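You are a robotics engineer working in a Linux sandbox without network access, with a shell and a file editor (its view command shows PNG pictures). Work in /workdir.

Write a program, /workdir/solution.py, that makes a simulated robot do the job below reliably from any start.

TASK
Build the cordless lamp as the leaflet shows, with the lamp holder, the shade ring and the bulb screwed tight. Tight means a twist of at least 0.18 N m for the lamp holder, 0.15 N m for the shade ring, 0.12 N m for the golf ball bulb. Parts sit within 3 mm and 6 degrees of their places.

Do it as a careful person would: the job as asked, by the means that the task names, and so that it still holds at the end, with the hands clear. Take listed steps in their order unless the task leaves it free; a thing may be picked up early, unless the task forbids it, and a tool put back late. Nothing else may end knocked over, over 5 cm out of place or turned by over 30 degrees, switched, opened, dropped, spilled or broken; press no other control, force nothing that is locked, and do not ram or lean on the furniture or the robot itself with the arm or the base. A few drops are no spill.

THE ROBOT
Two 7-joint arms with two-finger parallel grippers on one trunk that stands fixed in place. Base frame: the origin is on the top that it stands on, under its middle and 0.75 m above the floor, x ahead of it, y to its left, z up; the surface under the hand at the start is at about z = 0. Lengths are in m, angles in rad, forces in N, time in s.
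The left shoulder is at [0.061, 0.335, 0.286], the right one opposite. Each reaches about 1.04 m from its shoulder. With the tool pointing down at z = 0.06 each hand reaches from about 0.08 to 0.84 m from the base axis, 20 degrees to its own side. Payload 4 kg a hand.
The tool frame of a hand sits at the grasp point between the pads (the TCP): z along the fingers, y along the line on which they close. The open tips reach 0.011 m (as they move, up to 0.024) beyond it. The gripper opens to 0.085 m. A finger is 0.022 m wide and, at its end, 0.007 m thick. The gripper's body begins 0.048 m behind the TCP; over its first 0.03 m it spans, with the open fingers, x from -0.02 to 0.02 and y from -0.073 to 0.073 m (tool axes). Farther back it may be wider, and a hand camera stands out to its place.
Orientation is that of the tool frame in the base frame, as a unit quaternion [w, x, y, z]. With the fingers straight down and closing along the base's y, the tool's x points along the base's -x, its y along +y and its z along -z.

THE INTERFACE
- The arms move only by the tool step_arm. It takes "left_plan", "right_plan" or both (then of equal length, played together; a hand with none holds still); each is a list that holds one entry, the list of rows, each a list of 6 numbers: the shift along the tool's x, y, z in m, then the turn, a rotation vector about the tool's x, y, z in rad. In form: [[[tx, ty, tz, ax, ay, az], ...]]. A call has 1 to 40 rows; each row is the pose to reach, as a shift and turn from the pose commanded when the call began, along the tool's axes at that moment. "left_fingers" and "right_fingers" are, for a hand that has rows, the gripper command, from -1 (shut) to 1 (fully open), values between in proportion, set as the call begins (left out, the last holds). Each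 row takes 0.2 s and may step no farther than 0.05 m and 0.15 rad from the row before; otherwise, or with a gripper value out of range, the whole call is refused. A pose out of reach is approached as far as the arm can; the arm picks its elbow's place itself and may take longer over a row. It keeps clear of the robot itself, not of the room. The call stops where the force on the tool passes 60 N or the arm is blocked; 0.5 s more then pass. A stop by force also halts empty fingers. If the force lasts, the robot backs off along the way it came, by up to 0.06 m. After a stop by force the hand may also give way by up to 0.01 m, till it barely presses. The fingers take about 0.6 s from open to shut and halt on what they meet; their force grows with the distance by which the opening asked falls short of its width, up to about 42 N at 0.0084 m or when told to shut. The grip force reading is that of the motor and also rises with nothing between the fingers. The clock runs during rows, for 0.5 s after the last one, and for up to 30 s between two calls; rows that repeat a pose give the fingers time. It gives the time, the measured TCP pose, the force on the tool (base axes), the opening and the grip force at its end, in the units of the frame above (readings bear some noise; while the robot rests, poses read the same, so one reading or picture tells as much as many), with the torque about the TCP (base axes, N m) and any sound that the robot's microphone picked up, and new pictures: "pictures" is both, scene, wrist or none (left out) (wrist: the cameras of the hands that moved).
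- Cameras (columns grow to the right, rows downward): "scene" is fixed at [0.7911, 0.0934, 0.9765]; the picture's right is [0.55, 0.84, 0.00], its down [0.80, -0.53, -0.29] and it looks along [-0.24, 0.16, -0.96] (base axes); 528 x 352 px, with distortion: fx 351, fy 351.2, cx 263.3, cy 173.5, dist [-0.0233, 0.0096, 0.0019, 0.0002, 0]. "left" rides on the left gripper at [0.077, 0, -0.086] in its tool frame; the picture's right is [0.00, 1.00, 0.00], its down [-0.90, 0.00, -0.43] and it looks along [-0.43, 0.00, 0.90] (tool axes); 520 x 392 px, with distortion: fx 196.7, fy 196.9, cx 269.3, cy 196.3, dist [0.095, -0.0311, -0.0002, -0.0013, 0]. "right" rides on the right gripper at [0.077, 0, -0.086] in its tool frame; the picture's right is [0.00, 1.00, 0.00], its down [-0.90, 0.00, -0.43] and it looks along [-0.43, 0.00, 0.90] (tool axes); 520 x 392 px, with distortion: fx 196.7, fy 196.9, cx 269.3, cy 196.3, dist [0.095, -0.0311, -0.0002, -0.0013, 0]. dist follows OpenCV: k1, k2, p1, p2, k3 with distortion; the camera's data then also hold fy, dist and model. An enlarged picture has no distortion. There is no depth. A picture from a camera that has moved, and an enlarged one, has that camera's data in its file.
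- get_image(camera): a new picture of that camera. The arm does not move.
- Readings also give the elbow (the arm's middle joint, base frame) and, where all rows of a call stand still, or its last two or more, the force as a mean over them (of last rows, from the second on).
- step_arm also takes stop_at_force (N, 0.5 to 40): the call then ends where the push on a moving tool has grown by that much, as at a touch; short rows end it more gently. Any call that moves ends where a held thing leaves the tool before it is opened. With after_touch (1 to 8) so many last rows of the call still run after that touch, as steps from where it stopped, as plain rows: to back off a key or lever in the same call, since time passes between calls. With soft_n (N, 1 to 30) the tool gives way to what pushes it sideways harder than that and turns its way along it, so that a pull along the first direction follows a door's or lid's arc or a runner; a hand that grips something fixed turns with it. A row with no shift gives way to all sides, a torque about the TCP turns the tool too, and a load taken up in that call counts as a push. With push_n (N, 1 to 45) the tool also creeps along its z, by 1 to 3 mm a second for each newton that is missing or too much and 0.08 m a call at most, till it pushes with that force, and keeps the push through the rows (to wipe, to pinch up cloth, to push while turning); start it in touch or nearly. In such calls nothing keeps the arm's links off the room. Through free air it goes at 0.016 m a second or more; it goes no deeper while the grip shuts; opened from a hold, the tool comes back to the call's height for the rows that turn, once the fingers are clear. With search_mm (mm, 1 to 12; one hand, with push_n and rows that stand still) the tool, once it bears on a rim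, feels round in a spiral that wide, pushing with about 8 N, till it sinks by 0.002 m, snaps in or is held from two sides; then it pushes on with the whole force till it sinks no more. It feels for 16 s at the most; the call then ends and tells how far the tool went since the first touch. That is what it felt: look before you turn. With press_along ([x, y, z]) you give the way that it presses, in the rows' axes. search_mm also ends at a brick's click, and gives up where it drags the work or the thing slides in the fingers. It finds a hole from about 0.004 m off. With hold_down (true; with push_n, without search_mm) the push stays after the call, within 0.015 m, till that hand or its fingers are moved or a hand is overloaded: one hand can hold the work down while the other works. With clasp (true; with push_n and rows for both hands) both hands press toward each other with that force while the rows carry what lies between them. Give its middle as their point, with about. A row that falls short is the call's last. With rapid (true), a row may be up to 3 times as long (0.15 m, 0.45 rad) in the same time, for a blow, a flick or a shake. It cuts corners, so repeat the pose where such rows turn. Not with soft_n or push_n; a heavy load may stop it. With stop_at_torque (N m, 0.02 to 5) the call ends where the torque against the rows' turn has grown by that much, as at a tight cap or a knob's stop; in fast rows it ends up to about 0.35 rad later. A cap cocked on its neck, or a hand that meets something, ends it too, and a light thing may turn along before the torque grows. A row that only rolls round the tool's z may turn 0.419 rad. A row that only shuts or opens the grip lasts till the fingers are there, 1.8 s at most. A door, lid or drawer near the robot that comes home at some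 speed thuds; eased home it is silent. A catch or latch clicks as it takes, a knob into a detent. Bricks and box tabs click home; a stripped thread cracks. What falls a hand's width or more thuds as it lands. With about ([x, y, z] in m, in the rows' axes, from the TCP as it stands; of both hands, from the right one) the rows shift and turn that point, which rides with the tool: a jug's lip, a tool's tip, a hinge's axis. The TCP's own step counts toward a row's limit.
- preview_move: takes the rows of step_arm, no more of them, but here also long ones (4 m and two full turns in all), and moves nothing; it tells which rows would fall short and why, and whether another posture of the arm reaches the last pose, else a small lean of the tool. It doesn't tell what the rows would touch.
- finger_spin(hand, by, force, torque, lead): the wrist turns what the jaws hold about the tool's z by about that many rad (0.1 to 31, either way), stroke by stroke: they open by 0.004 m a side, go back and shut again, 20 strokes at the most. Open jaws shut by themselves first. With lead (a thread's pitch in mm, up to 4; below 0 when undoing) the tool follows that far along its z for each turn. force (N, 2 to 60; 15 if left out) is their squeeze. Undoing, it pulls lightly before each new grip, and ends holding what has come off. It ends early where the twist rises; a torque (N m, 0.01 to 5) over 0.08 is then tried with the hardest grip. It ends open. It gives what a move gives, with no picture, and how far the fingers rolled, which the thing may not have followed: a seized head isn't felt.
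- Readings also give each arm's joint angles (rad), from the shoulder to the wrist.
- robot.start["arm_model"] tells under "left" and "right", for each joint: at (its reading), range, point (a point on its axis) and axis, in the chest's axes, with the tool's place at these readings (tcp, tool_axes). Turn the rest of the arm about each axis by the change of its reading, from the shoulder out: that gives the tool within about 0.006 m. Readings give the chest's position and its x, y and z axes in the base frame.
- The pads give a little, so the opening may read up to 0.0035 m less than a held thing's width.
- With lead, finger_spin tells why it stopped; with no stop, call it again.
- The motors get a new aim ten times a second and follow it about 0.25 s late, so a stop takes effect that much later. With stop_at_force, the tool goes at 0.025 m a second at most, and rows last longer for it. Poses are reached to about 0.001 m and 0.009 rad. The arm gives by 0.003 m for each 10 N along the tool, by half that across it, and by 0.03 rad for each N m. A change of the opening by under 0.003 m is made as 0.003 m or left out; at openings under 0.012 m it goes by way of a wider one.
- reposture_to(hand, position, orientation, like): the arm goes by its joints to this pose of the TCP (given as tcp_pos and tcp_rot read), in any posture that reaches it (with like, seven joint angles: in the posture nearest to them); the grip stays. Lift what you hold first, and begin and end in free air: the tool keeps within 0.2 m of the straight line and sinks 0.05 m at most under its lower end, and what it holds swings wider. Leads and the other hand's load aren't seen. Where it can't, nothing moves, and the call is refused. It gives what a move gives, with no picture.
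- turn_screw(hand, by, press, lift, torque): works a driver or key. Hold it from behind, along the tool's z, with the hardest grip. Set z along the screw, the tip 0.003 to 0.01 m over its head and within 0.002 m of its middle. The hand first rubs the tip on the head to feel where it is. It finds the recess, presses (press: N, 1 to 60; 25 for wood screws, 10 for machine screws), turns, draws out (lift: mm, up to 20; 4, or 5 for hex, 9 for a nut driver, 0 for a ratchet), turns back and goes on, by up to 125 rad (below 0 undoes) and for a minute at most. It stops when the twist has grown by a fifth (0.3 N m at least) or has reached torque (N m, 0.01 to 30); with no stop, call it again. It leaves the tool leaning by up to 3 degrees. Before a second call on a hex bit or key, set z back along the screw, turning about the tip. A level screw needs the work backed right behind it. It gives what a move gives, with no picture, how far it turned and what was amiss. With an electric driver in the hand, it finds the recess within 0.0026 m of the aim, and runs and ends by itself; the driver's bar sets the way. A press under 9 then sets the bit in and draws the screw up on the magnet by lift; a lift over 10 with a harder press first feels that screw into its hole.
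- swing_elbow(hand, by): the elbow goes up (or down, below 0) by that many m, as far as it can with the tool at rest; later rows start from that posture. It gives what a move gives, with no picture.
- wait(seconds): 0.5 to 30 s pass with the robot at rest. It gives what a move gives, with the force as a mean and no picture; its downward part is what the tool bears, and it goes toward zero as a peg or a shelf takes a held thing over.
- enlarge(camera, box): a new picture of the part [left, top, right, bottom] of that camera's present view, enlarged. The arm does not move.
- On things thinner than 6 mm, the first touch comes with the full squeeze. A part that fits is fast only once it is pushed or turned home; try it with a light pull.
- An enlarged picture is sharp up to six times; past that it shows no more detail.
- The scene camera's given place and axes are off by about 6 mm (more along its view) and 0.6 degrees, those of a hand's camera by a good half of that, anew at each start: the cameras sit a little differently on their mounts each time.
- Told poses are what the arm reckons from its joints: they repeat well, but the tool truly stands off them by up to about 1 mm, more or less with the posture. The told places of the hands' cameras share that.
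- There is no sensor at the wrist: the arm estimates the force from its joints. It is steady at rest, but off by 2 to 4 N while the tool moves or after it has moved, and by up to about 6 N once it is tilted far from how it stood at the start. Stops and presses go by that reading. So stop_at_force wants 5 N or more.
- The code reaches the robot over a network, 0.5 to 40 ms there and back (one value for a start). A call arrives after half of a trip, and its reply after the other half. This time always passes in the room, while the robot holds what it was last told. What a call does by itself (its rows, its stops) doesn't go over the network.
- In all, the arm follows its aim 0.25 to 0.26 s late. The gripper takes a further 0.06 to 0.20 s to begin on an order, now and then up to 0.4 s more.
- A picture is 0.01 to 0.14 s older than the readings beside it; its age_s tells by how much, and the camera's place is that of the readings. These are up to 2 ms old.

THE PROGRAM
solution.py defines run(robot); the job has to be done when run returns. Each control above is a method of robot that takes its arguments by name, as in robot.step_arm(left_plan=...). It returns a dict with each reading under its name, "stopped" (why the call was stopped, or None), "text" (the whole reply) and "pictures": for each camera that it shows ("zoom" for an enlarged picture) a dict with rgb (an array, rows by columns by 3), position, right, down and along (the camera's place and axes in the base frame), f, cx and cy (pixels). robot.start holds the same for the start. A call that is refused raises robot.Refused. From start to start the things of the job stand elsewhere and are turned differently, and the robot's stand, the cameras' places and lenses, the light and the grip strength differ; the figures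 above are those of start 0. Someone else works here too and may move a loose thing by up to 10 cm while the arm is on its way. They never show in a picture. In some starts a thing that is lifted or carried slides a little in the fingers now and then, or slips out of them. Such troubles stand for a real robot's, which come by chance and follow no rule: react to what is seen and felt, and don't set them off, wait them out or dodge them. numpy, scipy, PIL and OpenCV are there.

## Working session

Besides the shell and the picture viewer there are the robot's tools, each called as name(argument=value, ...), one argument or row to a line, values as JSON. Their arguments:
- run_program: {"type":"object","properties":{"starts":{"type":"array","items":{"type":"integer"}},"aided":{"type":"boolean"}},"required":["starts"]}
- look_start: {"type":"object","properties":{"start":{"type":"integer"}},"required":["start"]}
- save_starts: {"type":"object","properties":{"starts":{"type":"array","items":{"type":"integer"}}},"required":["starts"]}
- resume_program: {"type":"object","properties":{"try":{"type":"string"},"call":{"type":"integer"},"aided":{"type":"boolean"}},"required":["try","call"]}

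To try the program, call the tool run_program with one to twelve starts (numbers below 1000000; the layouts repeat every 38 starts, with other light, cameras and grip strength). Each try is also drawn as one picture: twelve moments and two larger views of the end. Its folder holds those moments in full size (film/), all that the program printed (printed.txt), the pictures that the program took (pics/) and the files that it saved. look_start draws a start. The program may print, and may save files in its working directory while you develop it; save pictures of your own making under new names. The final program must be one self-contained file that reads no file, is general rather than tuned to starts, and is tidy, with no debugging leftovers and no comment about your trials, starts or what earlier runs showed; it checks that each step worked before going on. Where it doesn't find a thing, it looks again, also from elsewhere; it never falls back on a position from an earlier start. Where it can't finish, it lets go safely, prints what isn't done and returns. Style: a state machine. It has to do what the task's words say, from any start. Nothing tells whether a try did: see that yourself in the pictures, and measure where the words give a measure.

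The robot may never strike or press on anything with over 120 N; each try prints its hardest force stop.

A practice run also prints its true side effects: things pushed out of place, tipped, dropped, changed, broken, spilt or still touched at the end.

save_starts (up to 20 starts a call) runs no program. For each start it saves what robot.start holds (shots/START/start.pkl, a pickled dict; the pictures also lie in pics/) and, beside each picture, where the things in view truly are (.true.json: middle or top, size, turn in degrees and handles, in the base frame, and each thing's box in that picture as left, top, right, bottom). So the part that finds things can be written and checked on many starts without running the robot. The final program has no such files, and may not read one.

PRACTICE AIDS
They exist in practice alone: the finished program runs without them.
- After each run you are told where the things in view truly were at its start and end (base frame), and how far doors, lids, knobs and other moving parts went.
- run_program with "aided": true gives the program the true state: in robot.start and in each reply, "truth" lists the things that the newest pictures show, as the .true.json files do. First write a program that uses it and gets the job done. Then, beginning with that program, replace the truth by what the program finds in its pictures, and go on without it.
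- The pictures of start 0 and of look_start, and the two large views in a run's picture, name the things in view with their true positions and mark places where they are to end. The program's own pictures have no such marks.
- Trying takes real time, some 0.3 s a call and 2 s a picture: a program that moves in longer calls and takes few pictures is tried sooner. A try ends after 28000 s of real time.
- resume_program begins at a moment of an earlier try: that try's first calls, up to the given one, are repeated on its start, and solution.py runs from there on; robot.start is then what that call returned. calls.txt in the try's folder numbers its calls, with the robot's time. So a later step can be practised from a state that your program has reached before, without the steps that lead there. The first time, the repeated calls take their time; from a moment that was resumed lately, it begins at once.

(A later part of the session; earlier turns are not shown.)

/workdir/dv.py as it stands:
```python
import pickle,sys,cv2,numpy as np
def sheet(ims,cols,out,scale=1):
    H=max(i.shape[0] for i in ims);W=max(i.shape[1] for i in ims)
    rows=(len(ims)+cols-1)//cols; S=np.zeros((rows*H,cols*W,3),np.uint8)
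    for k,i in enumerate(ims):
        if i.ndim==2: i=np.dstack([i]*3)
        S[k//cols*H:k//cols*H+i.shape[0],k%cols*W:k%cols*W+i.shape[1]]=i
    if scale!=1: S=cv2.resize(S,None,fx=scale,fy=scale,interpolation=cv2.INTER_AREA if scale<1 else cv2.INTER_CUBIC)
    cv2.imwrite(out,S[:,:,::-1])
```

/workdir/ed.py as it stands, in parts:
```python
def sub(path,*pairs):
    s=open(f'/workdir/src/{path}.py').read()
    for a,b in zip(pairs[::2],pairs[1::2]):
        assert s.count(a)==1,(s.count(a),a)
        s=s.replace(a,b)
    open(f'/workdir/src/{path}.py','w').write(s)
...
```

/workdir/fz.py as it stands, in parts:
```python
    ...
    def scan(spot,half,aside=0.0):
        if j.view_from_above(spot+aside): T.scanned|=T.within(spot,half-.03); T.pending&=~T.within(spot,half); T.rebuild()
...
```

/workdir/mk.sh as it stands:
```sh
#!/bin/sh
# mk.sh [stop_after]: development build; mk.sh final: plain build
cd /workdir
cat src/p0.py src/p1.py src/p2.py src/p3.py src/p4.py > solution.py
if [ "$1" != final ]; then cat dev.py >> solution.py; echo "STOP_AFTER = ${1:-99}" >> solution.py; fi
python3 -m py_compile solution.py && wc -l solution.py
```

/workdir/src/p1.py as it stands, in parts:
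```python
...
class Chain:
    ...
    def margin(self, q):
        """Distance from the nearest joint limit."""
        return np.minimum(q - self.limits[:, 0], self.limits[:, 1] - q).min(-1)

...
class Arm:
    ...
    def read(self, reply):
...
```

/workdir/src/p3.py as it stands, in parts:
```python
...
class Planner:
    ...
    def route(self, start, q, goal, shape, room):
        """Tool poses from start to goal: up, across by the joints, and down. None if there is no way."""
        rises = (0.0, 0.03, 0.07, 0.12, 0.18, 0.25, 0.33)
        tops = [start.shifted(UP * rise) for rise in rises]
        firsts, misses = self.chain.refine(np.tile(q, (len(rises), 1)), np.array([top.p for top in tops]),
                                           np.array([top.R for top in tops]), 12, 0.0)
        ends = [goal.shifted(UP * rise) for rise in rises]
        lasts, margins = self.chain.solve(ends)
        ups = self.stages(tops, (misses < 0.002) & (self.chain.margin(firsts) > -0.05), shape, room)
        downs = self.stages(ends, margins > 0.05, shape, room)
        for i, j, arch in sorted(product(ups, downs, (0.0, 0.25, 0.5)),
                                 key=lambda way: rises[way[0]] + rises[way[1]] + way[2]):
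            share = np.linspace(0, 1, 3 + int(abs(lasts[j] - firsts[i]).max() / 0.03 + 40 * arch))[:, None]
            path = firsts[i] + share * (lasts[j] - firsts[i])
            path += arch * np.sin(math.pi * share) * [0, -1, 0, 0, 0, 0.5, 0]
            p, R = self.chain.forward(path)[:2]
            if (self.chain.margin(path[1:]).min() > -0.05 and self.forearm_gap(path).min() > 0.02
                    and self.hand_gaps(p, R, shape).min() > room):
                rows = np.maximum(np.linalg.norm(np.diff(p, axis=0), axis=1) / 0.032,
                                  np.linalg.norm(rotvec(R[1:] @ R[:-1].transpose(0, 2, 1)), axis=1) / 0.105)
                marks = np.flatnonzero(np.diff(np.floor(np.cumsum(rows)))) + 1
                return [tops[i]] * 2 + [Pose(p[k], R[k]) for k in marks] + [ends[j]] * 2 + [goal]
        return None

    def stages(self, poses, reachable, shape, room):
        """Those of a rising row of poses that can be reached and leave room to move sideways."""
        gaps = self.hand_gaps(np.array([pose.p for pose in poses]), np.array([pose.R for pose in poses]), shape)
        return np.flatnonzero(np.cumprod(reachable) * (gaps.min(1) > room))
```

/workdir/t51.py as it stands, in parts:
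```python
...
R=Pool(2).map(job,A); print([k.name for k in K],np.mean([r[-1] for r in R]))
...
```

```bash
cd /workdir && cat src/p0.py src/p1.py; cat fz.py; cat t48.py; cat ed.py
```

```text
"""Builds the cordless lamp.

One arm finds each part with its camera, threads it on the rod in the leaflet's order, and screws
the lamp holder, the shade ring and the bulb tight. The state machine is the class Job at the end.
"""
import math
from collections import Counter
from dataclasses import dataclass
from enum import Enum, auto
from functools import cached_property, lru_cache
from itertools import product

import cv2
import numpy as np
from scipy.optimize import least_squares
from scipy.spatial.transform import Rotation

UP = np.array([0.0, 0.0, 1.0])
FULL_OPEN = 0.085


# ---------------------------------------------------------------- geometry

def turn(vector):
    """Rotation matrix of a rotation vector."""
    return cv2.Rodrigues(np.asarray(vector, float))[0]


def rotvec(matrix):
    return Rotation.from_matrix(matrix).as_rotvec()


def unit(vector):
    vector = np.asarray(vector, float)
    return vector / np.maximum(np.linalg.norm(vector, axis=-1, keepdims=True), 1e-12)


def angle_between(a, b):
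    return math.acos(np.clip(unit(a) @ unit(b), -1.0, 1.0))


def swing(a, b):
    """The smallest rotation that takes direction a to direction b."""
    normal = np.cross(a, b)
    if np.linalg.norm(normal) < 1e-9:
        normal = np.cross(a, [0.6, 0.8, 0.0])
    return turn(unit(normal) * angle_between(a, b))


def bearing(vector):
    return math.atan2(vector[1], vector[0])


def wrap(angle):
    return (angle + math.pi) % (2 * math.pi) - math.pi


def tool_axes(heading, tilt=0.0):
    """Fingers down, then leaned by tilt toward heading, with the camera on that side."""
    return turn(UP * heading) @ turn([0.0, -tilt, 0.0]) @ np.diag([1.0, -1.0, -1.0])


@dataclass(frozen=True)
class Pose:
    """A frame in the base frame: origin p and axes R."""
    p: np.ndarray
    R: np.ndarray

    def __matmul__(self, inner):
        return Pose(self.to_base(inner.p), self.R @ inner.R)

    @property
    def inverse(self):
        return Pose(-self.p @ self.R, self.R.T)

    def shifted(self, by):
        return Pose(self.p + by, self.R)

    def to_base(self, points):
        return points @ self.R.T + self.p

    def to_local(self, points):
        return (points - self.p) @ self.R

    def near(self, other):
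        return np.linalg.norm(self.p - other.p) < 0.005 and np.linalg.norm(rotvec(self.R.T @ other.R)) < 0.05

    def toward(self, other, share):
        return Pose(self.p + share * (other.p - self.p),
                    self.R @ turn(share * rotvec(self.R.T @ other.R)))


def spun(angle):
    """A turn about z, as a frame."""
    return Pose(np.zeros(3), turn(UP * angle))


def level(point, height):
    """The point at this height over another."""
    return np.array([point[0], point[1], height])


def span(a, b):
    """Distance of two points as seen from above."""
    return math.hypot(a[0] - b[0], a[1] - b[1])


# -------------------------------------------------------------------- arms

class Chain:
    """Kinematics of one arm, for many postures at once."""

    def __init__(self, start, side):
        model = start["arm_model"][side]
        chest = Pose(np.array(start["chest position"]), np.array(start["chest axes"]).T)
        self.zero = np.array(model["at"])
        self.limits = np.array(model["range"])
        self.limits[3, 0] = 0.25  # a nearly straight elbow leaves no reach to spare
        self.points = chest.to_base(np.array(model["point"]))
        self.axes = unit(np.array(model["axis"]) @ chest.R.T)
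        self.skew = np.cross(np.eye(3), self.axes[:, None, :])
        self.tool = Pose(chest.to_base(np.array(model["tcp"])), chest.R @ np.array(model["tool_axes"]).T)
        self.shoulder, elbow, wrist = self.points[[1, 3, 5]]
        self.upper = np.linalg.norm(elbow - self.shoulder)
        self.fore = np.linalg.norm(wrist - elbow)
        self.hand = np.linalg.norm(self.tool.p - wrist)
        bent = self.forward(np.array([[0.0, 1.0, 0.0, 1.0, 0.0, 1.0, 0.0]]))
        self.zero_heading = bearing(bent[0][0] - self.shoulder)

    def forward(self, q):
        """Tool positions, tool axes, joint points and joint axes."""
        change = (q - self.zero)[:, :, None, None]
        turns = np.eye(3) + np.sin(change) * self.skew + (1 - np.cos(change)) * (self.skew @ self.skew)
        R, t = np.tile(np.eye(3), (len(q), 1, 1)), np.zeros((len(q), 3))
        points, axes = [], []
        for i, (point, axis) in enumerate(zip(self.points, self.axes)):
            points.append(R @ point + t)
            axes.append(R @ axis)
            R = R @ turns[:, i]
            t = points[-1] - R @ point
        return R @ self.tool.p + t, R @ self.tool.R, np.stack(points, 1), np.stack(axes, 1)

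    def refine(self, q, p, R, steps, pull):
        """Damped Newton steps toward tool poses; spare freedom eases the twisting joints."""
        for _ in range(steps):
            at, axes_at, points, axes = self.forward(q)
            error = np.hstack([p - at, 0.3 * rotvec(R @ axes_at.transpose(0, 2, 1))])
            J = np.concatenate([np.cross(axes, at[:, None] - points), 0.3 * axes], 2).transpose(0, 2, 1)
            inverse = J.transpose(0, 2, 1) @ np.linalg.inv(J @ J.transpose(0, 2, 1) + 1e-5 * np.eye(6))
            ease = -pull * q * [0, 0, 1.0, 0, 0.1, 0, 0]
            step = (inverse @ (error[..., None] - J @ ease[..., None]))[..., 0] + ease
            q = q + step * np.minimum(1.0, 0.4 / np.maximum(abs(step).max(1, keepdims=True), 1e-9))
        at, axes_at = self.forward(q)[:2]
        miss = np.linalg.norm(p - at, axis=1) + 0.3 * np.linalg.norm(rotvec(R @ axes_at.transpose(0, 2, 1)), axis=1)
        return q, miss

    def margin(self, q):
        """Distance from the nearest joint limit."""
        return np.minimum(q - self.limits[:, 0], self.limits[:, 1] - q).min(-1)

    def solve(self, poses):
        """Elbow-up postures for tool poses, and their margins (negative: out of reach)."""
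        p, R = np.array([pose.p for pose in poses]), np.array([pose.R for pose in poses])
        wrist = p - self.hand * R[:, :, 2] - self.shoulder
        reach = np.linalg.norm(wrist, axis=1)
        heading = np.arctan2(wrist[:, 1], wrist[:, 0])
        outward = np.stack([np.cos(heading), np.sin(heading), 0 * heading], 1)
        cosine = (reach ** 2 - self.upper ** 2 - self.fore ** 2) / (2 * self.upper * self.fore)
        q = np.zeros((len(p), 7))
        q[:, 0] = wrap(heading - self.zero_heading) * self.axes[0, 2]
        q[:, 3] = np.arccos(np.clip(cosine, -0.9, 0.99))
        q[:, 1] = np.arccos(wrist[:, 2] / reach) - np.arctan2(
            self.fore * np.sin(q[:, 3]), self.upper + self.fore * np.cos(q[:, 3]))
        q[:, 5] = math.pi - np.arctan2((R[:, :, 2] * outward).sum(1), -R[:, 2, 2]) - q[:, 1] - q[:, 3]
        _, straight, _, axes = self.forward(q)
        rolled = straight.transpose(0, 2, 1) @ R
        q[:, 6] = np.arctan2(rolled[:, 1, 0] - rolled[:, 0, 1], rolled[:, 0, 0] + rolled[:, 1, 1]) \
            * np.sign((axes[:, 6] * straight[:, :, 2]).sum(1))
        q, _ = self.refine(q, p, R, 14, 0.4)
        flipped = (q[:, 5] < 0) & (abs(q[:, 4]) > 1.0)
        q[flipped, 4:] = q[flipped, 4:] * [1, -1, 1] + [math.pi, 0.0, math.pi]
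        q, miss = self.refine(q, p, R, 3, 0.0)
        q = wrap(q)
        return q, np.where(miss < 0.001, self.margin(q), -1.0)


class Arm:
    """One arm: keeps the last readings and the commanded pose, and turns poses into rows."""

    def __init__(self, robot, side):
        self.robot, self.side = robot, side
        self.chain = Chain(robot.start, side)
        self.read(robot.start)
        self.aim = self.pose
        picture = robot.start["pictures"][side]
        self.lens = View(picture, camera_frame(picture))
        self.mount = self.pose.inverse @ self.lens.frame
        self.mount_error = spun(0.0)
        heading = math.copysign(0.3, self.chain.shoulder[1])
        self.folded = Pose(level(self.chain.shoulder, 0.45) + 0.2 * turn(UP * heading)[:, 0], tool_axes(heading))
        self.gauge = 0.0  # the width of what the fingers last closed on

    def read(self, reply):
        side = self.side
        w, x, y, z = reply[side + "_tcp_rot"]
        self.pose = Pose(np.array(reply[side + "_tcp_pos"]), Rotation.from_quat([x, y, z, w]).as_matrix())
        self.q = np.array(reply[side + "_joint angles"])
        self.width = reply[side + "_grip_width"]
        self.squeeze = reply[side + "_grasp_force"]
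        self.force = np.array(reply[side + "_contact_force"])
        self.moment = np.array(reply[side + "_moment"])
        self.text = reply["text"]
        self.stopped = reply["stopped"]

    def step(self, poses, width=None, **options):
        """One call through the given poses, a row each. True if it ran to its end."""
        rows = [[*map(float, self.aim.to_local(pose.p)), *map(float, rotvec(self.aim.R.T @ pose.R))]
                for pose in poses]
        return self.send(rows, poses[-1], width, **options)

    def send(self, rows, end, width=None, **options):
        options[self.side + "_plan"] = [rows]
        if width is not None:
            options[self.side + "_fingers"] = float(np.clip(2 * width / FULL_OPEN - 1, -1, 1))
        self.read(self.robot.step_arm(pictures="none", **options))
        done = not self.stopped and "out of reach" not in self.text
        self.aim = end if done else self.pose
        return done

    def follow(self, poses, stride=0.045, settle=0, **options):
        """Goes through the poses on straight legs. True if it got there."""
        rows, last = [], self.aim
        for pose in poses:
            count = max(np.linalg.norm(pose.p - last.p) / stride,
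                        np.linalg.norm(rotvec(last.R.T @ pose.R)) / 0.14)
            count = max(1, math.ceil(count - 1e-6))
            rows += [last.toward(pose, (i + 1) / count) for i in range(count)]
            last = pose
        rows += [last] * settle
        while rows:
            count = 1
            while count < min(len(rows), 40) and np.linalg.norm(rotvec(self.aim.R.T @ rows[count].R)) < 2.8:
                count += 1
            if not self.step(rows[:count], **options):
                return False
            rows = rows[count:]
        return True

    def grip(self, width, rows=3):
        return self.step([self.aim] * rows, width)

    def close_on(self, width, squeeze):
        """Grips something so wide by asking for an opening that is less by squeeze. True if it is there."""
        self.gauge = width
        self.grip(max(width - squeeze, 0.0), 4)
        return self.gripping()

    def gripping(self):
        return max(self.gauge - 0.0042, 0.0003) < self.width < self.gauge + 0.004

    def feel_to(self, goal, stride):
        """Goes to a pose, so far each row, unless it touches something. True if it got there."""
        return self.follow([goal], stride, stop_at_force=7)

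    def straighten(self, slack=0.1):
        """Brings the elbow back up if it has drifted aside by more than slack."""
        q, margin = self.chain.solve([self.pose])
        elbows = self.chain.forward(np.vstack([q, self.q]))[2][:, 3]
        if margin[0] > 0 and np.linalg.norm(elbows[0] - elbows[1]) > slack:
            self.read(self.robot.swing_elbow(hand=self.side, by=0.3))
            self.aim = self.pose

    def roll(self, angle, stride, advance=0.0):
        """Turns the tool about its z while it advances along it. True if it ran to its end."""
        count = math.ceil(abs(angle) / stride)
        rows = [[0.0, 0.0, float(advance * share), 0.0, 0.0, float(angle * share)]
                for share in np.arange(1, count + 1) / count]
        return self.send(rows, self.aim @ Pose(UP * advance, turn(UP * angle)))

    def look(self, point=None, half=0.0):
        """A picture of the hand's camera; with a point, enlarged to show so much round it."""
        if point is None:
            picture = self.robot.get_image(camera=self.side)["pictures"][self.side]
        else:
            lens = self.lens
            point = lens.frame.to_base((self.pose @ self.mount @ self.mount_error).to_local(point))
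            extent = np.clip(half / lens.pixel_size(point) / lens.size[1], 1 / 12, 0.49) * lens.size
            middle = np.clip(lens.project(point), extent, lens.size - extent)
            box = np.r_[middle - extent, middle + extent].round().astype(int).tolist()
            picture = self.robot.enlarge(camera=self.side, box=box)["pictures"]["zoom"]
        told = camera_frame(picture)
        self.pose = told @ self.mount.inverse
        return View(picture, told @ self.mount_error)
# planner fuzz: fz.py SEED N [steps]: random places and stances, kinematic robot, perfect eyes
from fake import *
from multiprocessing import Pool
cv2.setNumThreads(1)
RUNS=[r[5:] for r in sorted(glob.glob('runs/02[236]_*')) if r[5:]!='022_start11']
@lru_cache(None)
def data(run):
    D=load(run); D['rec']=None; return D
def case(seed,steps=(0,0,1,2,6,7,8,9,10,10),verbose=False):
    rng=np.random.default_rng(seed); run=RUNS[rng.integers(len(RUNS))]; d=steps[rng.integers(len(steps))]; D=data(run)
    j=restore(D,[i for i,s in enumerate(D['snap']) if s['state']=='grasp' and s['done']==d][0]); k=j.step.kind; old=j.target
    j.loose=[t for t in j.loose if t is not old]; T=j.terrain; inner=widen(T.table,-(k.radius+.01)/T.CELL)&(T.layers[0][1]>k.radius)
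    u=rng.random(); lean=math.pi/2 if k is BULB or u<.45 else math.pi if u<.6 and k is COLLAR else 0.0
    if k in BALLS and lean: lean=rng.uniform(.3,1.57)
    if k is SHADE: lean=0.0
    for _ in range(300):
        spot=old.middle+turn(UP*rng.uniform(0,7))[:,0]*(.13 if lean else .1)*rng.random()**.5; spot=level(spot,T.height(spot))
        t=resting(k,spot,turn(UP*rng.uniform(0,7))@[math.sin(lean),0,math.cos(lean)]); c=t.cloud()+UP*.002
        if inner[T.cells(spot)] and T.labels[T.cells(spot)] and T.gaps(np.c_[c,np.zeros(len(c))],j.planner().tubes).min()>0 and not any(overlap(t,o) for o in j.loose): break
    else: return None
    t.score=1.0; j.target=t; j.loose.append(t); T.scanned|=T.within(spot,.12); T.rebuild(); j.arm.gauge=0; j.arm.width=.085
    f=fake(j); trail=[]; tr=j.travel
    def travel(*a,**kw):
        r=tr(*a,**kw)
        if not r: trail.append('x')
        return r
    def measure(thing,reach,*a):
        if thing is j.target or reach==0.01: thing=Thing(thing.kind,posed(thing.kind,thing.middle+rng.normal(0,.001,3)*[1,1,0],unit(thing.axis+rng.normal(0,.04 if lean else 0,3))).pose if k is not SHADE else thing.pose)
        return Thing(thing.kind,thing.pose,.9),None
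    def scan(spot,half,aside=0.0):
        if j.view_from_above(spot+aside): T.scanned|=T.within(spot,half-.03); T.pending&=~T.within(spot,half); T.rebuild()
    st=j.stroke; j.stroke=lambda *a:(st(*a),.5)[1]
    j.travel,j.measure,j.scan,j.inspect,j.seated,j.find_dot=travel,measure,scan,j.holding,lambda p:True,lambda:None
    j.examine=lambda:State.GRASP
    s=State.GRASP
    while j.done==d and s is not State.GIVE_UP:
        j.visits[d,s]+=1; trail.append(s.name[:3])
        if j.visits[d,s]>j.MOST_VISITS: break
        if verbose and verbose(j,s): return j
        s=getattr(j,s.name.lower())()
    return dict(seed=seed,run=run,kind=k.name,lean=round(math.degrees(lean)),ok=j.done>d,reach=round(span(spot,j.arm.chain.shoulder),2),lamp=round(span(spot,j.axis),2),trail=' '.join(trail).replace(' x','x'),worst=round(float(min(f.worst.values())),2))
if __name__=='__main__':
    from functools import partial
    seeds=range(int(sys.argv[1]),int(sys.argv[1])+int(sys.argv[2])) if sys.argv[1]!='l' else eval(sys.argv[2])
    R=[r for r in Pool(2).map(partial(case,steps=eval(sys.argv[3])) if len(sys.argv)>3 else case,seeds,1) if r]
    for r in sorted(R,key=lambda r:r['kind']):
        if not r['ok']: print(*[str(v)[:60] for k,v in r.items() if k!='ok'])
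    print(sum(r['ok'] for r in R),'of',len(R),'with failed travel',sum('x' in r['trail'] for r in R),[r['seed'] for r in R if not r['ok']])
from fake import *
import os
exec(open('t40.py').read().split('import os')[1].split("D=load")[0])
D=load('022_start18'); i=[i for i,s in enumerate(D['snap']) if s['state']=='regrip'][0]
j=restore(D,i); j.terrain=terrain_of('029_start94','right'); a=j.arm
v=mk(pic('029_start94','497_zoom')); a.pose=v.frame@a.mount.inverse; q,m=a.chain.solve([a.pose]); a.q=q[0]; print(a.pose.p,a.pose.R[:,2],a.q,m)
seen=best_fit([posed(BULB,np.array([.839,-.255,.057]),w) for w in around(24,1.57)],v,0.008,0.0012,0.1); print(seen.score,seen.middle,seen.axis)
j.held=j.taken=Thing(BULB,a.pose.inverse@seen.pose); shape=np.vstack([hand_shape(.035),load_shape(j.held)]); P=j.planner()
rises=(0.0,0.03,0.07,0.12,0.18,0.25,0.33); tops=[a.pose.shifted(UP*r) for r in rises]; p=np.array([t.p for t in tops]); R=np.array([t.R for t in tops])
f_,miss=a.chain.refine(np.tile(a.q,(7,1)),p,R,12,0.0); print('miss',miss*1000,'margin',a.chain.margin(f_),'gaps',P.hand_gaps(p,R,shape).min(1)*1000,'forearm',P.forearm_gap(f_)*1000)
m=mapim(j); cv2.imwrite('v/b.png',m[...,::-1])
f=fake(j); j.inspect=lambda:True; tr=j.travel; res=[]
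j.travel=lambda *a,**k:(res.append(tr(*a,**k)),res[-1])[1]
j.regrip(); print(res)
def sub(path,*pairs):
    s=open(f'/workdir/src/{path}.py').read()
    for a,b in zip(pairs[::2],pairs[1::2]):
        assert s.count(a)==1,(s.count(a),a)
        s=s.replace(a,b)
    open(f'/workdir/src/{path}.py','w').write(s)
def between(path,a,b,new):
    s=open(f'/workdir/src/{path}.py').read()
    i=s.index(a); j=s.index(b,i+1) if b else len(s)
    open(f'/workdir/src/{path}.py','w').write(s[:i]+new+s[j:])
```

```bash
cd /workdir && export OMP_NUM_THREADS=1 && python3 - <<'E'
from ed import *
sub('p3','''        ups = self.stages(tops, (misses < 0.002) & (self.chain.margin(firsts) > -0.05), shape, room)
''','''        least = min(self.chain.margin(q), 0.0) - 0.05
        ups = self.stages(tops, (misses < 0.002) & (self.chain.margin(firsts) > least), shape, room)
''','''(self.chain.margin(path[1:]).min() > -0.05 and''','''(self.chain.margin(path).min() > least and''')
E
./mk.sh; cat fake.py; cat vd.py; cat dev.py; time python3 t48.py
```

```text
1910 solution.py
# kinematic stand-in for the robot: min-norm IK, no physics
from vd import *
class Fake:
    Refused=RuntimeError
    def __init__(s,j): s.j=j; s.q={a.side:a.q.copy() for a in j.arms}; s.w={a.side:a.width for a in j.arms}; s.worst={'left':9,'right':9}; s.rows=0; s.log=[]
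    def reply(s):
        r=dict(text='',stopped=None)
        for a in s.j.arms:
            p,R=a.chain.forward(s.q[a.side][None])[:2]; x,y,z,w=Rotation.from_matrix(R[0]).as_quat(); k=a.side
            r.update({k+'_tcp_pos':p[0],k+'_tcp_rot':[w,x,y,z],k+'_joint angles':s.q[k],k+'_grip_width':s.w[k],k+'_grasp_force':0,k+'_contact_force':[0,0,0],k+'_moment':[0,0,0]})
        return r
    def step_arm(s,**k):
        a=s.j.arms['right_plan' in k]; side=a.side; p,R=a.chain.forward(s.q[side][None])[:2]; P=Pose(p[0],R[0]); last=np.zeros(6)
        if side+'_fingers' in k: s.w[side]=max((k[side+'_fingers']+1)/2*FULL_OPEN,a.gauge-0.001)
        for row in k[side+'_plan'][0]:
            G=P@Pose(np.array(row[:3]),turn(row[3:])); q,miss=a.chain.refine(s.q[side][None],G.p[None],G.R[None],4,0.0)
            s.jump=max(getattr(s,'jump',0),abs(q[0]-s.q[side]).max()); s.q[side]=q[0]; s.worst[side]=min(s.worst[side],a.chain.margin(q)[0]); s.rows+=1
        s.log.append((side,s.q[side].round(1)))
        return s.reply()
    def swing_elbow(s,hand,by):
        a=s.j.arms[hand=='right']; s.q[hand]=a.chain.solve([a.pose])[0][0]; s.log.append((hand,'swing')); return s.reply()
def fake(j):
    o=j.arms[j.arm is j.arms[0]]; h=math.copysign(0.3,o.chain.shoulder[1])
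    o.pose=o.aim=Pose(level(o.chain.shoulder,0.45)+0.2*turn(UP*h)[:,0],tool_axes(h)); o.q=o.chain.solve([o.pose])[0][0]
    f=Fake(j); j.robot=f
    for a in j.arms: a.robot=f; a.read(f.reply()); a.aim=a.pose
    return f
exec(''.join(open(f'src/p{i}.py').read() for i in range(5)))
from dv import *
import json,glob,time
np.set_printoptions(precision=2,suppress=True,linewidth=200)
KINDS={'foot collar':COLLAR,'large crystal ball':LARGE_BALL,'medium crystal ball':MEDIUM_BALL,'small crystal ball':SMALL_BALL,'spacer':SPACER,'neck sleeve':SLEEVE,'lamp holder':HOLDER,'shade ring':RING,'golf ball bulb':BULB,'drum shade':SHADE,'lamp base':BASE}
def told(pic): return Pose(np.array(pic['position']),np.column_stack([pic['right'],pic['down'],pic['along']]))
def mk(pic): return View(pic,told(pic))
def draw(view,things,k=1,im=None):
    im=cv2.resize(view.rgb,None,fx=k,fy=k,interpolation=cv2.INTER_CUBIC) if im is None else im
    for t in things:
        P,n,w=edges_of(t,view)
        for u,ww in zip(view.project(P),w):
            cv2.circle(im,tuple(int(round(v)) for v in (u+.5)*k-.5),1 if k>1 else 0,(255,0,0) if ww>.6 else (0,0,255),-1)
        u=view.project(t.middle)*k
        cv2.putText(im,f'{t.kind.name[:9]} {t.score:.2f}',(int(np.clip(u[0]-30,0,im.shape[1]-110)),int(np.clip(u[1]-t.kind.radius/view.pixel_size(t.middle)*k-4,12,im.shape[0]))),0,0.45,(255,255,0),1)
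    return im
import pickle,sys
BYNAME={k.name:k for k in [*KINDS.values(),ROD_TIP,HOLDER_TOP,ROD,TOUCH_DOT]}
def thing(p):
    if p is None: return None
    k=BYNAME.get(p[0]) or tube('peg',p[4]*2000,24); return Thing(k,Pose(p[1],p[2]),p[3])
def load(run): return pickle.load(open(f'runs/{run}/dev.pkl','rb'))
def restore(D,i):
    class R: pass
    r=R(); r.start=dict(D['start']); r.start['pictures']=pickle.load(open('shots/0/start.pkl','rb'))['pictures']
    j=Job(r); s=D['snap'][i]
    j.axis,j.dot,j.done=s['axis'],s['dot'],s['done']; j.arm=j.arms[s['side']=='right']; a=j.arm
    a.mount_error=Pose(*s['err']); a.mount=Pose(*s['mount']); a.q=s['q']; a.pose=a.aim=Pose(*s['pose'])
    j.loose=[thing(p) for p in s['loose']]; j.held=j.taken=thing(s['held']); a.gauge=a.width=s.get('width',0); o=j.arms[s['side']!='right']; o.pose=Pose(o.chain.shoulder*[1,1.17,1]+[.19,0,.16],np.eye(3))
    if s['target']: j.target=next((t for t in j.loose if np.allclose(t.pose.p,s['target'][1])),thing(s['target']))
    j.terrain.labels=cv2.imdecode(s['labels'],0); j.terrain.scanned=cv2.imdecode(s['scanned'],0)>0; j.terrain.rebuild()
    return j
def review(r):
    rgb=cv2.imdecode(r['png'],1); return View(dict(rgb=rgb,f=r['f'][0],fy=r['f'][1],cx=r['c'][0],cy=r['c'][1]),Pose(*r['frame']))
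def mapim(j,extra=()):
    t=j.terrain
    im=np.array([[0,0,0],[200,150,90],[60,160,80],[120,120,200]],np.uint8)[t.labels]; im[~t.scanned]//=2; im[t.layers[0][1]<0]=(90,0,0); im[t.layers[2][1]<0]=(255,255,0)
    im=cv2.resize(im,None,fx=2,fy=2,interpolation=0)
    for x,y,a,b,top in j.planner().tubes:
        c=(np.array([x,y])-t.CORNER)/t.CELL*2; cv2.circle(im,(int(c[1]),int(c[0])),int(b/t.CELL*2),(255,255,255),1)
    ys,xs=np.nonzero(t.table); return np.ascontiguousarray(im[max(ys.min()*2-60,0):ys.max()*2+60,max(xs.min()*2-60,0):xs.max()*2+60][::-1,::-1])
def ov(run,out='v/a.png',lo=0,hi=9999,tag='',cols=4,scale=1.0):
    fs=[f for f in sorted(glob.glob(f'runs/{run}/o*{tag}.jpg')) if lo<=int(f.split('/o')[-1][:4])<=hi]
    sheet([cv2.imread(f)[...,::-1] for f in fs],cols,out,scale)
def pic(run,name):
    d=json.load(open(f'runs/{run}/pics/{name}.json')); d=d.get('camera',d); d['rgb']=cv2.imread(f'runs/{run}/pics/{name}.png')[...,::-1].copy(); return d


# ======== development harness (never part of the final program)
import pickle, time, traceback, copy
np.set_printoptions(precision=3, suppress=True, linewidth=220)
LOGF = None
TRUTH = {}
T0 = time.time()
NOW = [0.0, 0, 0]
NAMES = {'foot collar':'foot collar','large ball':'large crystal ball','medium ball':'medium crystal ball','small ball':'small crystal ball','spacer':'spacer','neck sleeve':'neck sleeve','lamp holder':'lamp holder','shade ring':'shade ring','bulb':'golf ball bulb','shade':'drum shade','lamp base':'lamp base','rod tip':'lamp base',"holder's top":'lamp holder'}
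def log(*a):
    print(f'[{NOW[0]:6.1f} r{time.time()-T0:5.0f} c{NOW[1]}]', *a, file=LOGF, flush=True)
def mm(v): return np.round(np.asarray(v)*1000,1)
class Spy:
    def __init__(s, robot): s.r = robot; s.start = robot.start; s.Refused = robot.Refused
    def __getattr__(s, name):
        f = getattr(s.r, name)
        def call(**k):
            r = f(**k); NOW[1] += 1
            if 'time_s' in r: NOW[0] = r['time_s']
            if r.get('pictures'): NOW[2] += 1; TRUTH['now'] = r.get('truth') or []
            if name not in ('get_image', 'enlarge'):
                side = k.get('hand') or ('left' if 'left_plan' in k else 'right')
                rows = k.get(side + '_plan', [[]])[0]
                odd = [l for l in r['text'].split('\n') if any(w in l for w in ('reach', 'sound', 'thud', 'click', 'crack', 'short'))]
                log('    ', name[:5], len(rows), {a[-7:]: round(b, 3) for a, b in k.items() if isinstance(b, (int, float))}, 'p', mm(r[side+'_tcp_pos']), 'F', np.round(r[side+'_contact_force'],1), 'Mz', r[side+'_moment'][2], 'w', round(r[side+'_grip_width']*1000,1), r[side+'_grasp_force'], 'q', np.round(r[side+'_joint angles'],1), r['stopped'] or '', *odd)
            return r
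        return call
def versus(t):
    c = [x for x in TRUTH.get('now', []) if x['name'] == NAMES.get(t.kind.name)]
    if not c: return 'at %s' % mm(t.middle)
    x = min(c, key=lambda x: np.linalg.norm(t.middle - x['centre']))
    return 'at %s err %s tilt %.1f/%s' % (mm(t.middle), mm(t.middle - x['centre']), math.degrees(angle_between(t.axis, UP)), x.get('tilt'))
def shot(view, things, tag):
    im = view.rgb.copy()
    for t in things:
        if t.kind.name == 'peg':
            cv2.circle(im, tuple(view.project(t.middle).round().astype(int).tolist()), int(t.kind.radius / view.pixel_size(t.middle)), (0, 255, 255), 1); continue
        P, n, w = edges_of(t, view)
        for u, ww in zip(view.project(P), w): cv2.circle(im, tuple(int(round(v)) for v in u), 0, (255, 0, 0) if ww > .6 else (0, 0, 255), -1)
        u = view.project(t.middle); cv2.putText(im, f'{t.kind.name[:9]} {t.score:.2f}', (int(np.clip(u[0]-30, 0, 400)), int(np.clip(u[1]-t.kind.radius/view.pixel_size(t.middle)-4, 26, 380))), 0, 0.45, (255, 255, 0), 1)
    cv2.putText(im, f'{NOW[1]} {tag}', (3, 12), 0, 0.45, (0, 255, 255), 1)
    cv2.imwrite(f'o{NOW[1]:04d}_{tag}.jpg', im[..., ::-1], [cv2.IMWRITE_JPEG_QUALITY, 88])
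REC = []
def wrapf(name, after):
    f = globals()[name]
    def g(*a, **k):
        r = f(*a, **k); after(r, *a, **k); return r
    globals()[name] = g
def wrapm(cls, name, before=None, after=None):
    f = getattr(cls, name)
    def g(self, *a, **k):
        if before: before(self, *a, **k)
        r = f(self, *a, **k)
        if after: after(self, r, *a, **k)
        return r
    setattr(cls, name, g)
def plain(t): return (t.kind.name, t.pose.p, t.pose.R, t.score, t.kind.radius)
def keepview(view, tag, **more):
    REC.append(dict(call=NOW[1], tag=tag, frame=(view.frame.p, view.frame.R), truth=TRUTH.get('now'), f=view.focal, c=view.centre, png=cv2.imencode('.jpg', view.rgb, [cv2.IMWRITE_JPEG_QUALITY, 97, cv2.IMWRITE_JPEG_SAMPLING_FACTOR, cv2.IMWRITE_JPEG_SAMPLING_FACTOR_444])[1], **more))
DEPTH = [0]
_rec = recognise
def recognise(view, kinds, known=(), toppled=False):
    DEPTH[0] += 1; r = _rec(view, kinds, known, toppled); DEPTH[0] -= 1
    for t in r: log('  saw', t.kind.name, round(t.score, 2), versus(t))
    shot(view, r + (clutter(view, list(known) + r) if len(kinds) != 1 or kinds[0] is not BASE else []), 'scan'); keepview(view, 'scan', known=[plain(t) for t in known], found=[plain(t) for t in r], kinds=[k.name for k in kinds]); return r
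def _bf(r, guesses, view, *a, **k):
    if not DEPTH[0]:
        log('  fit', r.kind.name, round(r.score, 2), 'moved', mm(r.middle - guesses[0].middle), versus(r)); shot(view, [r], 'fit'); keepview(view, 'fit', guess=plain(guesses[0]), found=[plain(r)], args=a)
wrapf('best_fit', _bf)
wrapf('mount_error', lambda r, s: log('  MOUNT', len(s), r and (mm(r[0].p), mm(rotvec(r[0].R)), 'axis', mm(r[1]))))
def describe(g): return 'none' if not g else 'merit %.2f head %.0f tilt %.0f open %.0f p %s' % (g.merit, math.degrees(bearing(g.pose.R[:, 0])), math.degrees(math.asin(np.clip(g.pose.R[2, 0], -1, 1))), g.opening * 1000, mm(g.pose.p))
wrapm(Planner, 'grasp', after=lambda s, r, *a: log('  grasp', describe(r)))
wrapm(Job, 'travel', after=lambda s, r, goal, *a, **k: r or log('  TRAVEL FAILED', goal and mm(goal.p)))
wrapm(Job, 'inspect', after=lambda s, r: log('  held', r, s.held and (mm(s.held.pose.p), s.held.axis)))
wrapm(Job, 'stroke', after=lambda s, r, *a: log('  TWIST %.2f' % r, 'at %.2f' % (s.turned + a[0]), np.round(a, 4)))
wrapf('darkest_dot', lambda r, v, b: log('  DOT %.2f %.0f' % (r[0], math.degrees(bearing(r[1]))), [x['yaw'] for x in TRUTH['now'] if x['name'] == 'lamp base']))
wrapf('spoked', lambda r, s, v: log('  SPOKE %.0f' % (math.degrees(bearing(r.pose.R[:, 0])) % 120), [x['yaw'] % 120 for x in TRUTH['now'] if x['name'] == 'drum shade']))
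def snapshot(job):
    d = {k: v for k, v in job.__dict__.items() if k in ('axis', 'dot', 'done', 'toppled', 'width', 'turned')}
    d.update(width=job.arm.gauge, side=job.arm.side, err=(job.arm.mount_error.p, job.arm.mount_error.R), mount=(job.arm.mount.p, job.arm.mount.R), loose=[plain(t) for t in job.loose], target=job.target and plain(job.target), held=job.held and plain(job.held), q=job.arm.q, pose=(job.arm.pose.p, job.arm.pose.R),
             labels=cv2.imencode('.png', job.terrain.labels)[1], scanned=cv2.imencode('.png', job.terrain.scanned.astype(np.uint8))[1])
    return d
SNAP = []
def entering(name):
    def f(job):
        log('STATE', name, STEPS[min(job.done, len(STEPS) - 1)].kind.name, job.done); SNAP.append(dict(snapshot(job), state=name, call=NOW[1]))
        if job.done >= STOP_AFTER and name not in ('finish', 'give_up'): raise StopIteration
    return f
for _s in State:
    if _s is not State.END: wrapm(Job, _s.name.lower(), before=entering(_s.name.lower()))
def run(robot):
    global LOGF
    LOGF = open('log.txt', 'w')
    job = Job(Spy(robot))
    try: job.run()
    except StopIteration: pass
    except Exception: log(traceback.format_exc()); print(traceback.format_exc()[-600:])
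    pickle.dump(dict(rec=REC, snap=SNAP, start={k: v for k, v in robot.start.items() if k != 'pictures'}), open('dev.pkl', 'wb'))
    print('done', job.done, 'sim', NOW[0], 'real', round(time.time() - T0), 'again', {f'{d}:{s.name}': n for (d, s), n in job.visits.items() if n > 1 or s.name in ('RECOVER', 'SET_DOWN')})
[ 0.84 -0.25  0.07] [ 0.21 -0.16 -0.96] [ 0.18  1.39  0.02  0.16  0.18  1.42 -2.62] [-0.09]
0.635613041612059 [ 0.84 -0.26  0.06] [ 0.77  0.64 -0.05]
miss [  0.     1.74  22.82  25.76  46.05  75.45 117.29] margin [-0.09 -0.28  0.12 -0.09 -0.09 -0.09 -0.09] gaps [27.22 40.   40.   40.   40.   40.   40.  ] forearm [40. 40. 40. 40. 40. 40. 40.]
[np.True_, np.True_, np.True_]
real	0m5.838s
user	0m7.078s
sys	0m0.367s
```

```bash
cd /workdir && export OMP_NUM_THREADS=1 && python3 - <<'E'
s=open('fz.py').read()
i=s.index("    R=[r for r in Pool(2)")
s=s[:i]+'''    R=[]; t0=time.time()
    for r in Pool(2).imap_unordered(partial(case,steps=eval(sys.argv[3])) if len(sys.argv)>3 else case,seeds,1):
        if r: R.append(r); print(round(time.time()-t0),*[str(v)[:90] for k,v in r.items()],file=open('fz.log','a'))
    for r in sorted(R,key=lambda r:r['kind']):
        if not r['ok']: print(*[str(v)[:60] for k,v in r.items() if k!='ok'])
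    print(sum(r['ok'] for r in R),'of',len(R),'with failed travel',sum('x' in r['trail'] for r in R),[r['seed'] for r in R if not r['ok']])
'''
open('fz.py','w').write(s)
E
rm -f fz.log; timeout 400 python3 fz.py 0 40; cat fz.log; cat t51.py; cat xt.py
```

```text
11 022_start16 foot collar 180 0.37 0.2 GRA FIN GRA FIN GRA FIN GRA FIN GRA FIN GRA FIN GRA FIN GRA  0.62
29 026_start53 foot collar 180 0.37 0.24 GRA FIN GRA FIN GRA FIN GRA FIN GRA FIN GRA FIN GRA FIN GRA  0.63
32 026_start51 foot collar 180 0.56 0.09 GRA FIN GRA FIN GRA FIN GRA FIN GRA FIN GRA FIN GRA FIN GRA  0.5
0 026_start50 shade 0 0.52 0.25 GRA FIN GRA FIN GRA FIN GRA FIN GRA FIN GRA FIN GRA FIN GRA  0.57
7 026_start57 shade 0 0.19 0.22 GRA FIN GRA FIN GRA FIN GRA FIN GRA FIN GRA FIN GRA FIN GRA  0.35
15 026_start53 shade 0 0.56 0.28 GRA FIN GRA FIN GRA FIN GRA FIN GRA FIN GRA FIN GRA FIN GRA  0.5
23 022_start13 shade 0 0.3 0.25 GRA FIN GRA FIN GRA FIN GRA FIN GRA FIN GRA FIN GRA FIN GRA  0.54
27 022_start10 shade 0 0.65 0.26 GRA FIN GRA FIN GRA FIN GRA FIN GRA FIN GRA FIN GRA FIN GRA  0.29
22 026_start45 spacer 90 0.25 0.07 GRA FIN GRA FIN GRA FIN GRA FIN GRA FIN GRA FIN GRA FIN GRA  0.39
35 022_start15 spacer 0 0.26 0.07 GRA FIN GRA FIN GRA FIN GRA FIN GRA FIN GRA FIN GRA FIN GRA  0.47
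30 of 40 with failed travel 0 [0, 11, 7, 22, 15, 23, 29, 27, 32, 35]
1 1 023_start25 lamp holder 0 True 0.53 0.28 GRA ALI LOW SCR CHE 0.49
2 2 026_start50 large ball 76 True 0.15 0.19 GRA ALI LOW CHE 0.13
4 3 026_start49 foot collar 90 True 0.67 0.29 GRA SET FIN GRA ALI LOW CHE 0.18
5 4 026_start42 bulb 90 True 0.68 0.27 GRA ALI REG ALI LOW SCR CHE 0.26
7 5 026_start108 bulb 90 True 0.49 0.37 GRA ALI REG ALI LOW SCR CHE 0.26
9 6 023_start24 lamp holder 90 True 0.53 0.17 GRA ALI LOW SCR CHE 0.23
52 0 026_start50 shade 0 False 0.52 0.25 GRA FIN GRA FIN GRA FIN GRA FIN GRA FIN GRA FIN GRA FIN GRA FIN GRA FIN GRA 0.57
54 8 026_start42 spacer 0 True 0.23 0.21 GRA ALI LOW CHE 0.39
55 9 023_start23 bulb 90 True 0.78 0.47 GRA ALI REG ALI LOW SCR CHE 0.24
57 10 026_start48 bulb 90 True 0.87 0.45 GRA ALI REG ALI LOW SCR CHE 0.24
67 11 022_start16 foot collar 180 False 0.37 0.2 GRA FIN GRA FIN GRA FIN GRA FIN GRA FIN GRA FIN GRA FIN GRA FIN GRA FIN GRA 0.62
67 12 023_start30 large ball 0 True 0.67 0.27 GRA ALI LOW CHE 0.46
68 7 026_start57 shade 0 False 0.19 0.22 GRA FIN GRA FIN GRA FIN GRA FIN GRA FIN GRA FIN GRA FIN GRA FIN GRA FIN GRA 0.35
68 13 026_start52 bulb 90 True 0.43 0.34 GRA ALI REG ALI LOW SCR CHE 0.26
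69 14 022_start17 bulb 90 True 0.39 0.23 GRA ALI REG ALI LOW SCR CHE 0.26
71 16 023_start27 lamp holder 90 True 0.67 0.25 GRA ALI LOW SCR CHE 0.44
72 17 026_start42 bulb 90 True 0.73 0.29 GRA ALI REG ALI LOW SCR CHE 0.26
73 18 026_start52 spacer 0 True 0.52 0.19 GRA ALI LOW CHE 0.41
74 19 023_start29 neck sleeve 0 True 0.71 0.31 GRA ALI LOW CHE 0.46
74 20 026_start52 large ball 0 True 0.61 0.19 GRA ALI LOW CHE 0.45
75 21 022_start7 shade ring 0 True 0.59 0.27 GRA ALI LOW SCR CHE 0.37
117 22 026_start45 spacer 90 False 0.25 0.07 GRA FIN GRA FIN GRA FIN GRA FIN GRA FIN GRA FIN GRA FIN GRA FIN GRA FIN GRA 0.39
130 15 026_start53 shade 0 False 0.56 0.28 GRA FIN GRA FIN GRA FIN GRA FIN GRA FIN GRA FIN GRA FIN GRA FIN GRA FIN GRA 0.5
132 24 023_start22 spacer 90 True 0.49 0.21 GRA ALI LOW CHE 0.17
133 25 023_start26 foot collar 90 True 0.65 0.3 GRA ALI LOW CHE 0.3
135 26 026_start51 neck sleeve 90 True 0.69 0.27 GRA ALI LOW CHE 0.26
177 23 022_start13 shade 0 False 0.3 0.25 GRA FIN GRA FIN GRA FIN GRA FIN GRA FIN GRA FIN GRA FIN GRA FIN GRA FIN GRA 0.54
179 28 026_start108 bulb 90 True 0.49 0.37 GRA ALI REG ALI LOW SCR CHE 0.26
192 29 026_start53 foot collar 180 False 0.37 0.24 GRA FIN GRA FIN GRA FIN GRA FIN GRA FIN GRA FIN GRA FIN GRA FIN GRA FIN GRA 0.63
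192 27 022_start10 shade 0 False 0.65 0.26 GRA FIN GRA FIN GRA FIN GRA FIN GRA FIN GRA FIN GRA FIN GRA FIN GRA FIN GRA 0.29
193 31 023_start28 bulb 90 True 0.56 0.25 GRA ALI REG ALI LOW SCR CHE 0.26
194 30 022_start15 large ball 24 True 0.28 0.22 GRA ALI LOW CHE 0.38
195 33 026_start51 neck sleeve 0 True 0.78 0.32 GRA ALI LOW CHE 0.55
196 34 022_start14 foot collar 0 True 0.59 0.19 GRA ALI LOW CHE 0.29
207 32 026_start51 foot collar 180 False 0.56 0.09 GRA FIN GRA FIN GRA FIN GRA FIN GRA FIN GRA FIN GRA FIN GRA FIN GRA FIN GRA 0.5
212 36 023_start22 foot collar 90 True 0.51 0.15 GRA SET FIN GRA ALI LOW CHE 0.2
213 37 022_start17 shade ring 0 True 0.51 0.33 GRA ALI LOW SCR CHE 0.21
215 38 022_start3 neck sleeve 90 True 0.83 0.42 GRA ALI LOW CHE 0.42
216 39 026_start74 lamp holder 0 True 0.54 0.24 GRA ALI LOW SCR CHE 0.56
236 35 022_start15 spacer 0 False 0.26 0.07 GRA FIN GRA FIN GRA FIN GRA FIN GRA FIN GRA FIN GRA FIN GRA FIN GRA FIN GRA 0.47
from vd import *
from multiprocessing import Pool
cv2.setNumThreads(1)
K=list(dict.fromkeys(s.kind for s in STEPS if s.kind is not SHADE))
def job(a):
    run,r=a; c=np.array(r['thing']['centre']); v=review(r); t0=time.process_time()
    sc=[best_fit([resting(k,level(c,0.003)+[.004,-.003,0],a) for a in stances(k,True)],v,.014,.002,.03).score for k in K]
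    return run,r['thing']['name'],r['thing']['tilt'],r['pose'][1],sc,time.process_time()-t0
A=[(run[14:],r) for run in sorted(glob.glob('runs/030_*')) for r in load(run[5:])['rec'] if r['tag']=='close' and r['thing']['centre'][2]>0]
R=Pool(2).map(job,A); print([k.name for k in K],np.mean([r[-1] for r in R]))
last=None
for run,n,tilt,sl,sc,_ in sorted(R,key=lambda r:r[1]):
    i=K.index(KINDS[n]); o=max((s,k.name[-6:]) for s,k in zip(sc,K) if k is not K[i])
    if (run,n)!=last: print('\n',run,n[-6:],tilt,end=': '); last=run,n
    print('%s%.2f>%.2f %s'%('top ' if sl==0 else '',sc[i],*o),end=' | ')

# ======== experiment: lay parts over, then photograph them
import random
def run(robot):
    global LOGF
    LOGF = open('log.txt', 'w')
    job = Job(Spy(robot)); rng = random.Random(int(abs(robot.start['left_tcp_pos'][0]) * 1e6 + robot.start['pictures']['scene']['rgb'].sum()))
    try:
        job.park(); job.find_lamp(); job.calibrate(); job.survey(); arm = job.arm
        todo = [t for k in (COLLAR, SPACER, SLEEVE, HOLDER, RING) for t in job.loose if t.kind is k and t.score > .6]
        for t in todo:
            job.done = [s.kind for s in STEPS].index(t.kind); job.target = t
            job.plan_grasp = lambda thing, to_fit=True: job.planner(thing).grasp(thing, [math.radians(50)], lambda g: 0.0)
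            if job.grasp() is not State.ALIGN: continue
            planner = job.planner(); spots = planner.free_spots(t.kind, arm.pose.p); spots = [s for s in spots if span(s, t.middle) < .25]; rng.shuffle(spots)
            lean = rng.choice([90, 90, 125] if t.kind is COLLAR else [90]); fall = .035 if lean > 90 else rng.choice([0, 0, .03])
            for spot, axis in product(spots[:25], rng.sample(around(12, math.radians(lean)), 12)):
                thing = resting(t.kind, spot + UP * fall, axis); plan = planner.placement(thing, job.present_grip(), planner.HOVER)
                if plan and job.travel(plan.pose.shifted(UP * 0.02)):
                    arm.feel_to(plan.pose, 0.003); job.loose.append(thing); break
            job.let_go(); log('TOPPLED', t.kind.name, lean, fall)
        job.done = 0; job.toppled = True; job.robot.wait(seconds=3)
        job.terrain.pending = job.terrain.within(job.axis, 0.55); seen = {}
        while (spot := job.terrain.next_pending(False)) is not None:
            job.scan(spot, .19)
            for x in TRUTH['now']:
                if x['name'] in ('foot collar', 'spacer', 'neck sleeve', 'lamp holder', 'shade ring') and x['tilt'] > 8 and all(span(x['centre'], y['centre']) > .015 for y in seen.values()): seen[len(seen)] = x
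        for x in seen.values():
            p = np.array(x['centre']); out = bearing(p - arm.chain.shoulder); print(x['name'][-6:], x['tilt'], end='; ')
            for head, slant in ((0, 0), (0, .55), (1.6, .55), (1.6, -.55), (0, -.55), (-1.6, .55)):
                axes = tool_axes(out + head, slant + .14); goal = Pose(p - tool_axes(out + head, slant)[:, 2] * .24 - axes @ arm.mount.p, axes)
                if arm.chain.solve([goal])[1][0] > .2 and job.travel(goal):
                    keepview(arm.look(p, .05), 'close', thing=x, pose=(head, slant))
        job.rest(arm)
    except Exception: log(traceback.format_exc()); print(traceback.format_exc()[-600:])
    pickle.dump(dict(rec=REC, snap=SNAP, start={k: v for k, v in robot.start.items() if k != 'pictures'}), open('dev.pkl', 'wb'))
```

```bash
cd /workdir && ls runs/030_start94 | tr '\n' ' '; python3 - <<'E'
from vd import *
ims=[]
for r in ['030_start94','030_start7','030_start12','030_start5','030_start21','030_start115']:
    fs=sorted(glob.glob(f'runs/{r}/o*scan.jpg'))
    ims.append(cv2.imread(fs[-1])[...,::-1])
sheet(ims,3,'v/a.png',1.0)
E
```

```text
calls.txt dev.pkl film film.png log.txt o0008_scan.jpg o0009_fit.jpg o0011_fit.jpg o0012_fit.jpg o0014_fit.jpg o0016_fit.jpg o0017_fit.jpg o0019_fit.jpg o0020_fit.jpg o0022_fit.jpg o0024_fit.jpg o0025_fit.jpg o0028_scan.jpg o0032_scan.jpg o0036_scan.jpg o0041_scan.jpg o0045_scan.jpg o0049_scan.jpg o0054_fit.jpg o0060_fit.jpg o0070_fit.jpg o0076_fit.jpg o0082_fit.jpg o0088_fit.jpg o0093_fit.jpg o0099_fit.jpg o0106_fit.jpg o0112_fit.jpg o0122_fit.jpg o0128_fit.jpg o0137_scan.jpg o0141_scan.jpg o0145_scan.jpg o0149_scan.jpg o0153_scan.jpg o0158_scan.jpg o0162_scan.jpg pics printed.txt solution.py 
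```

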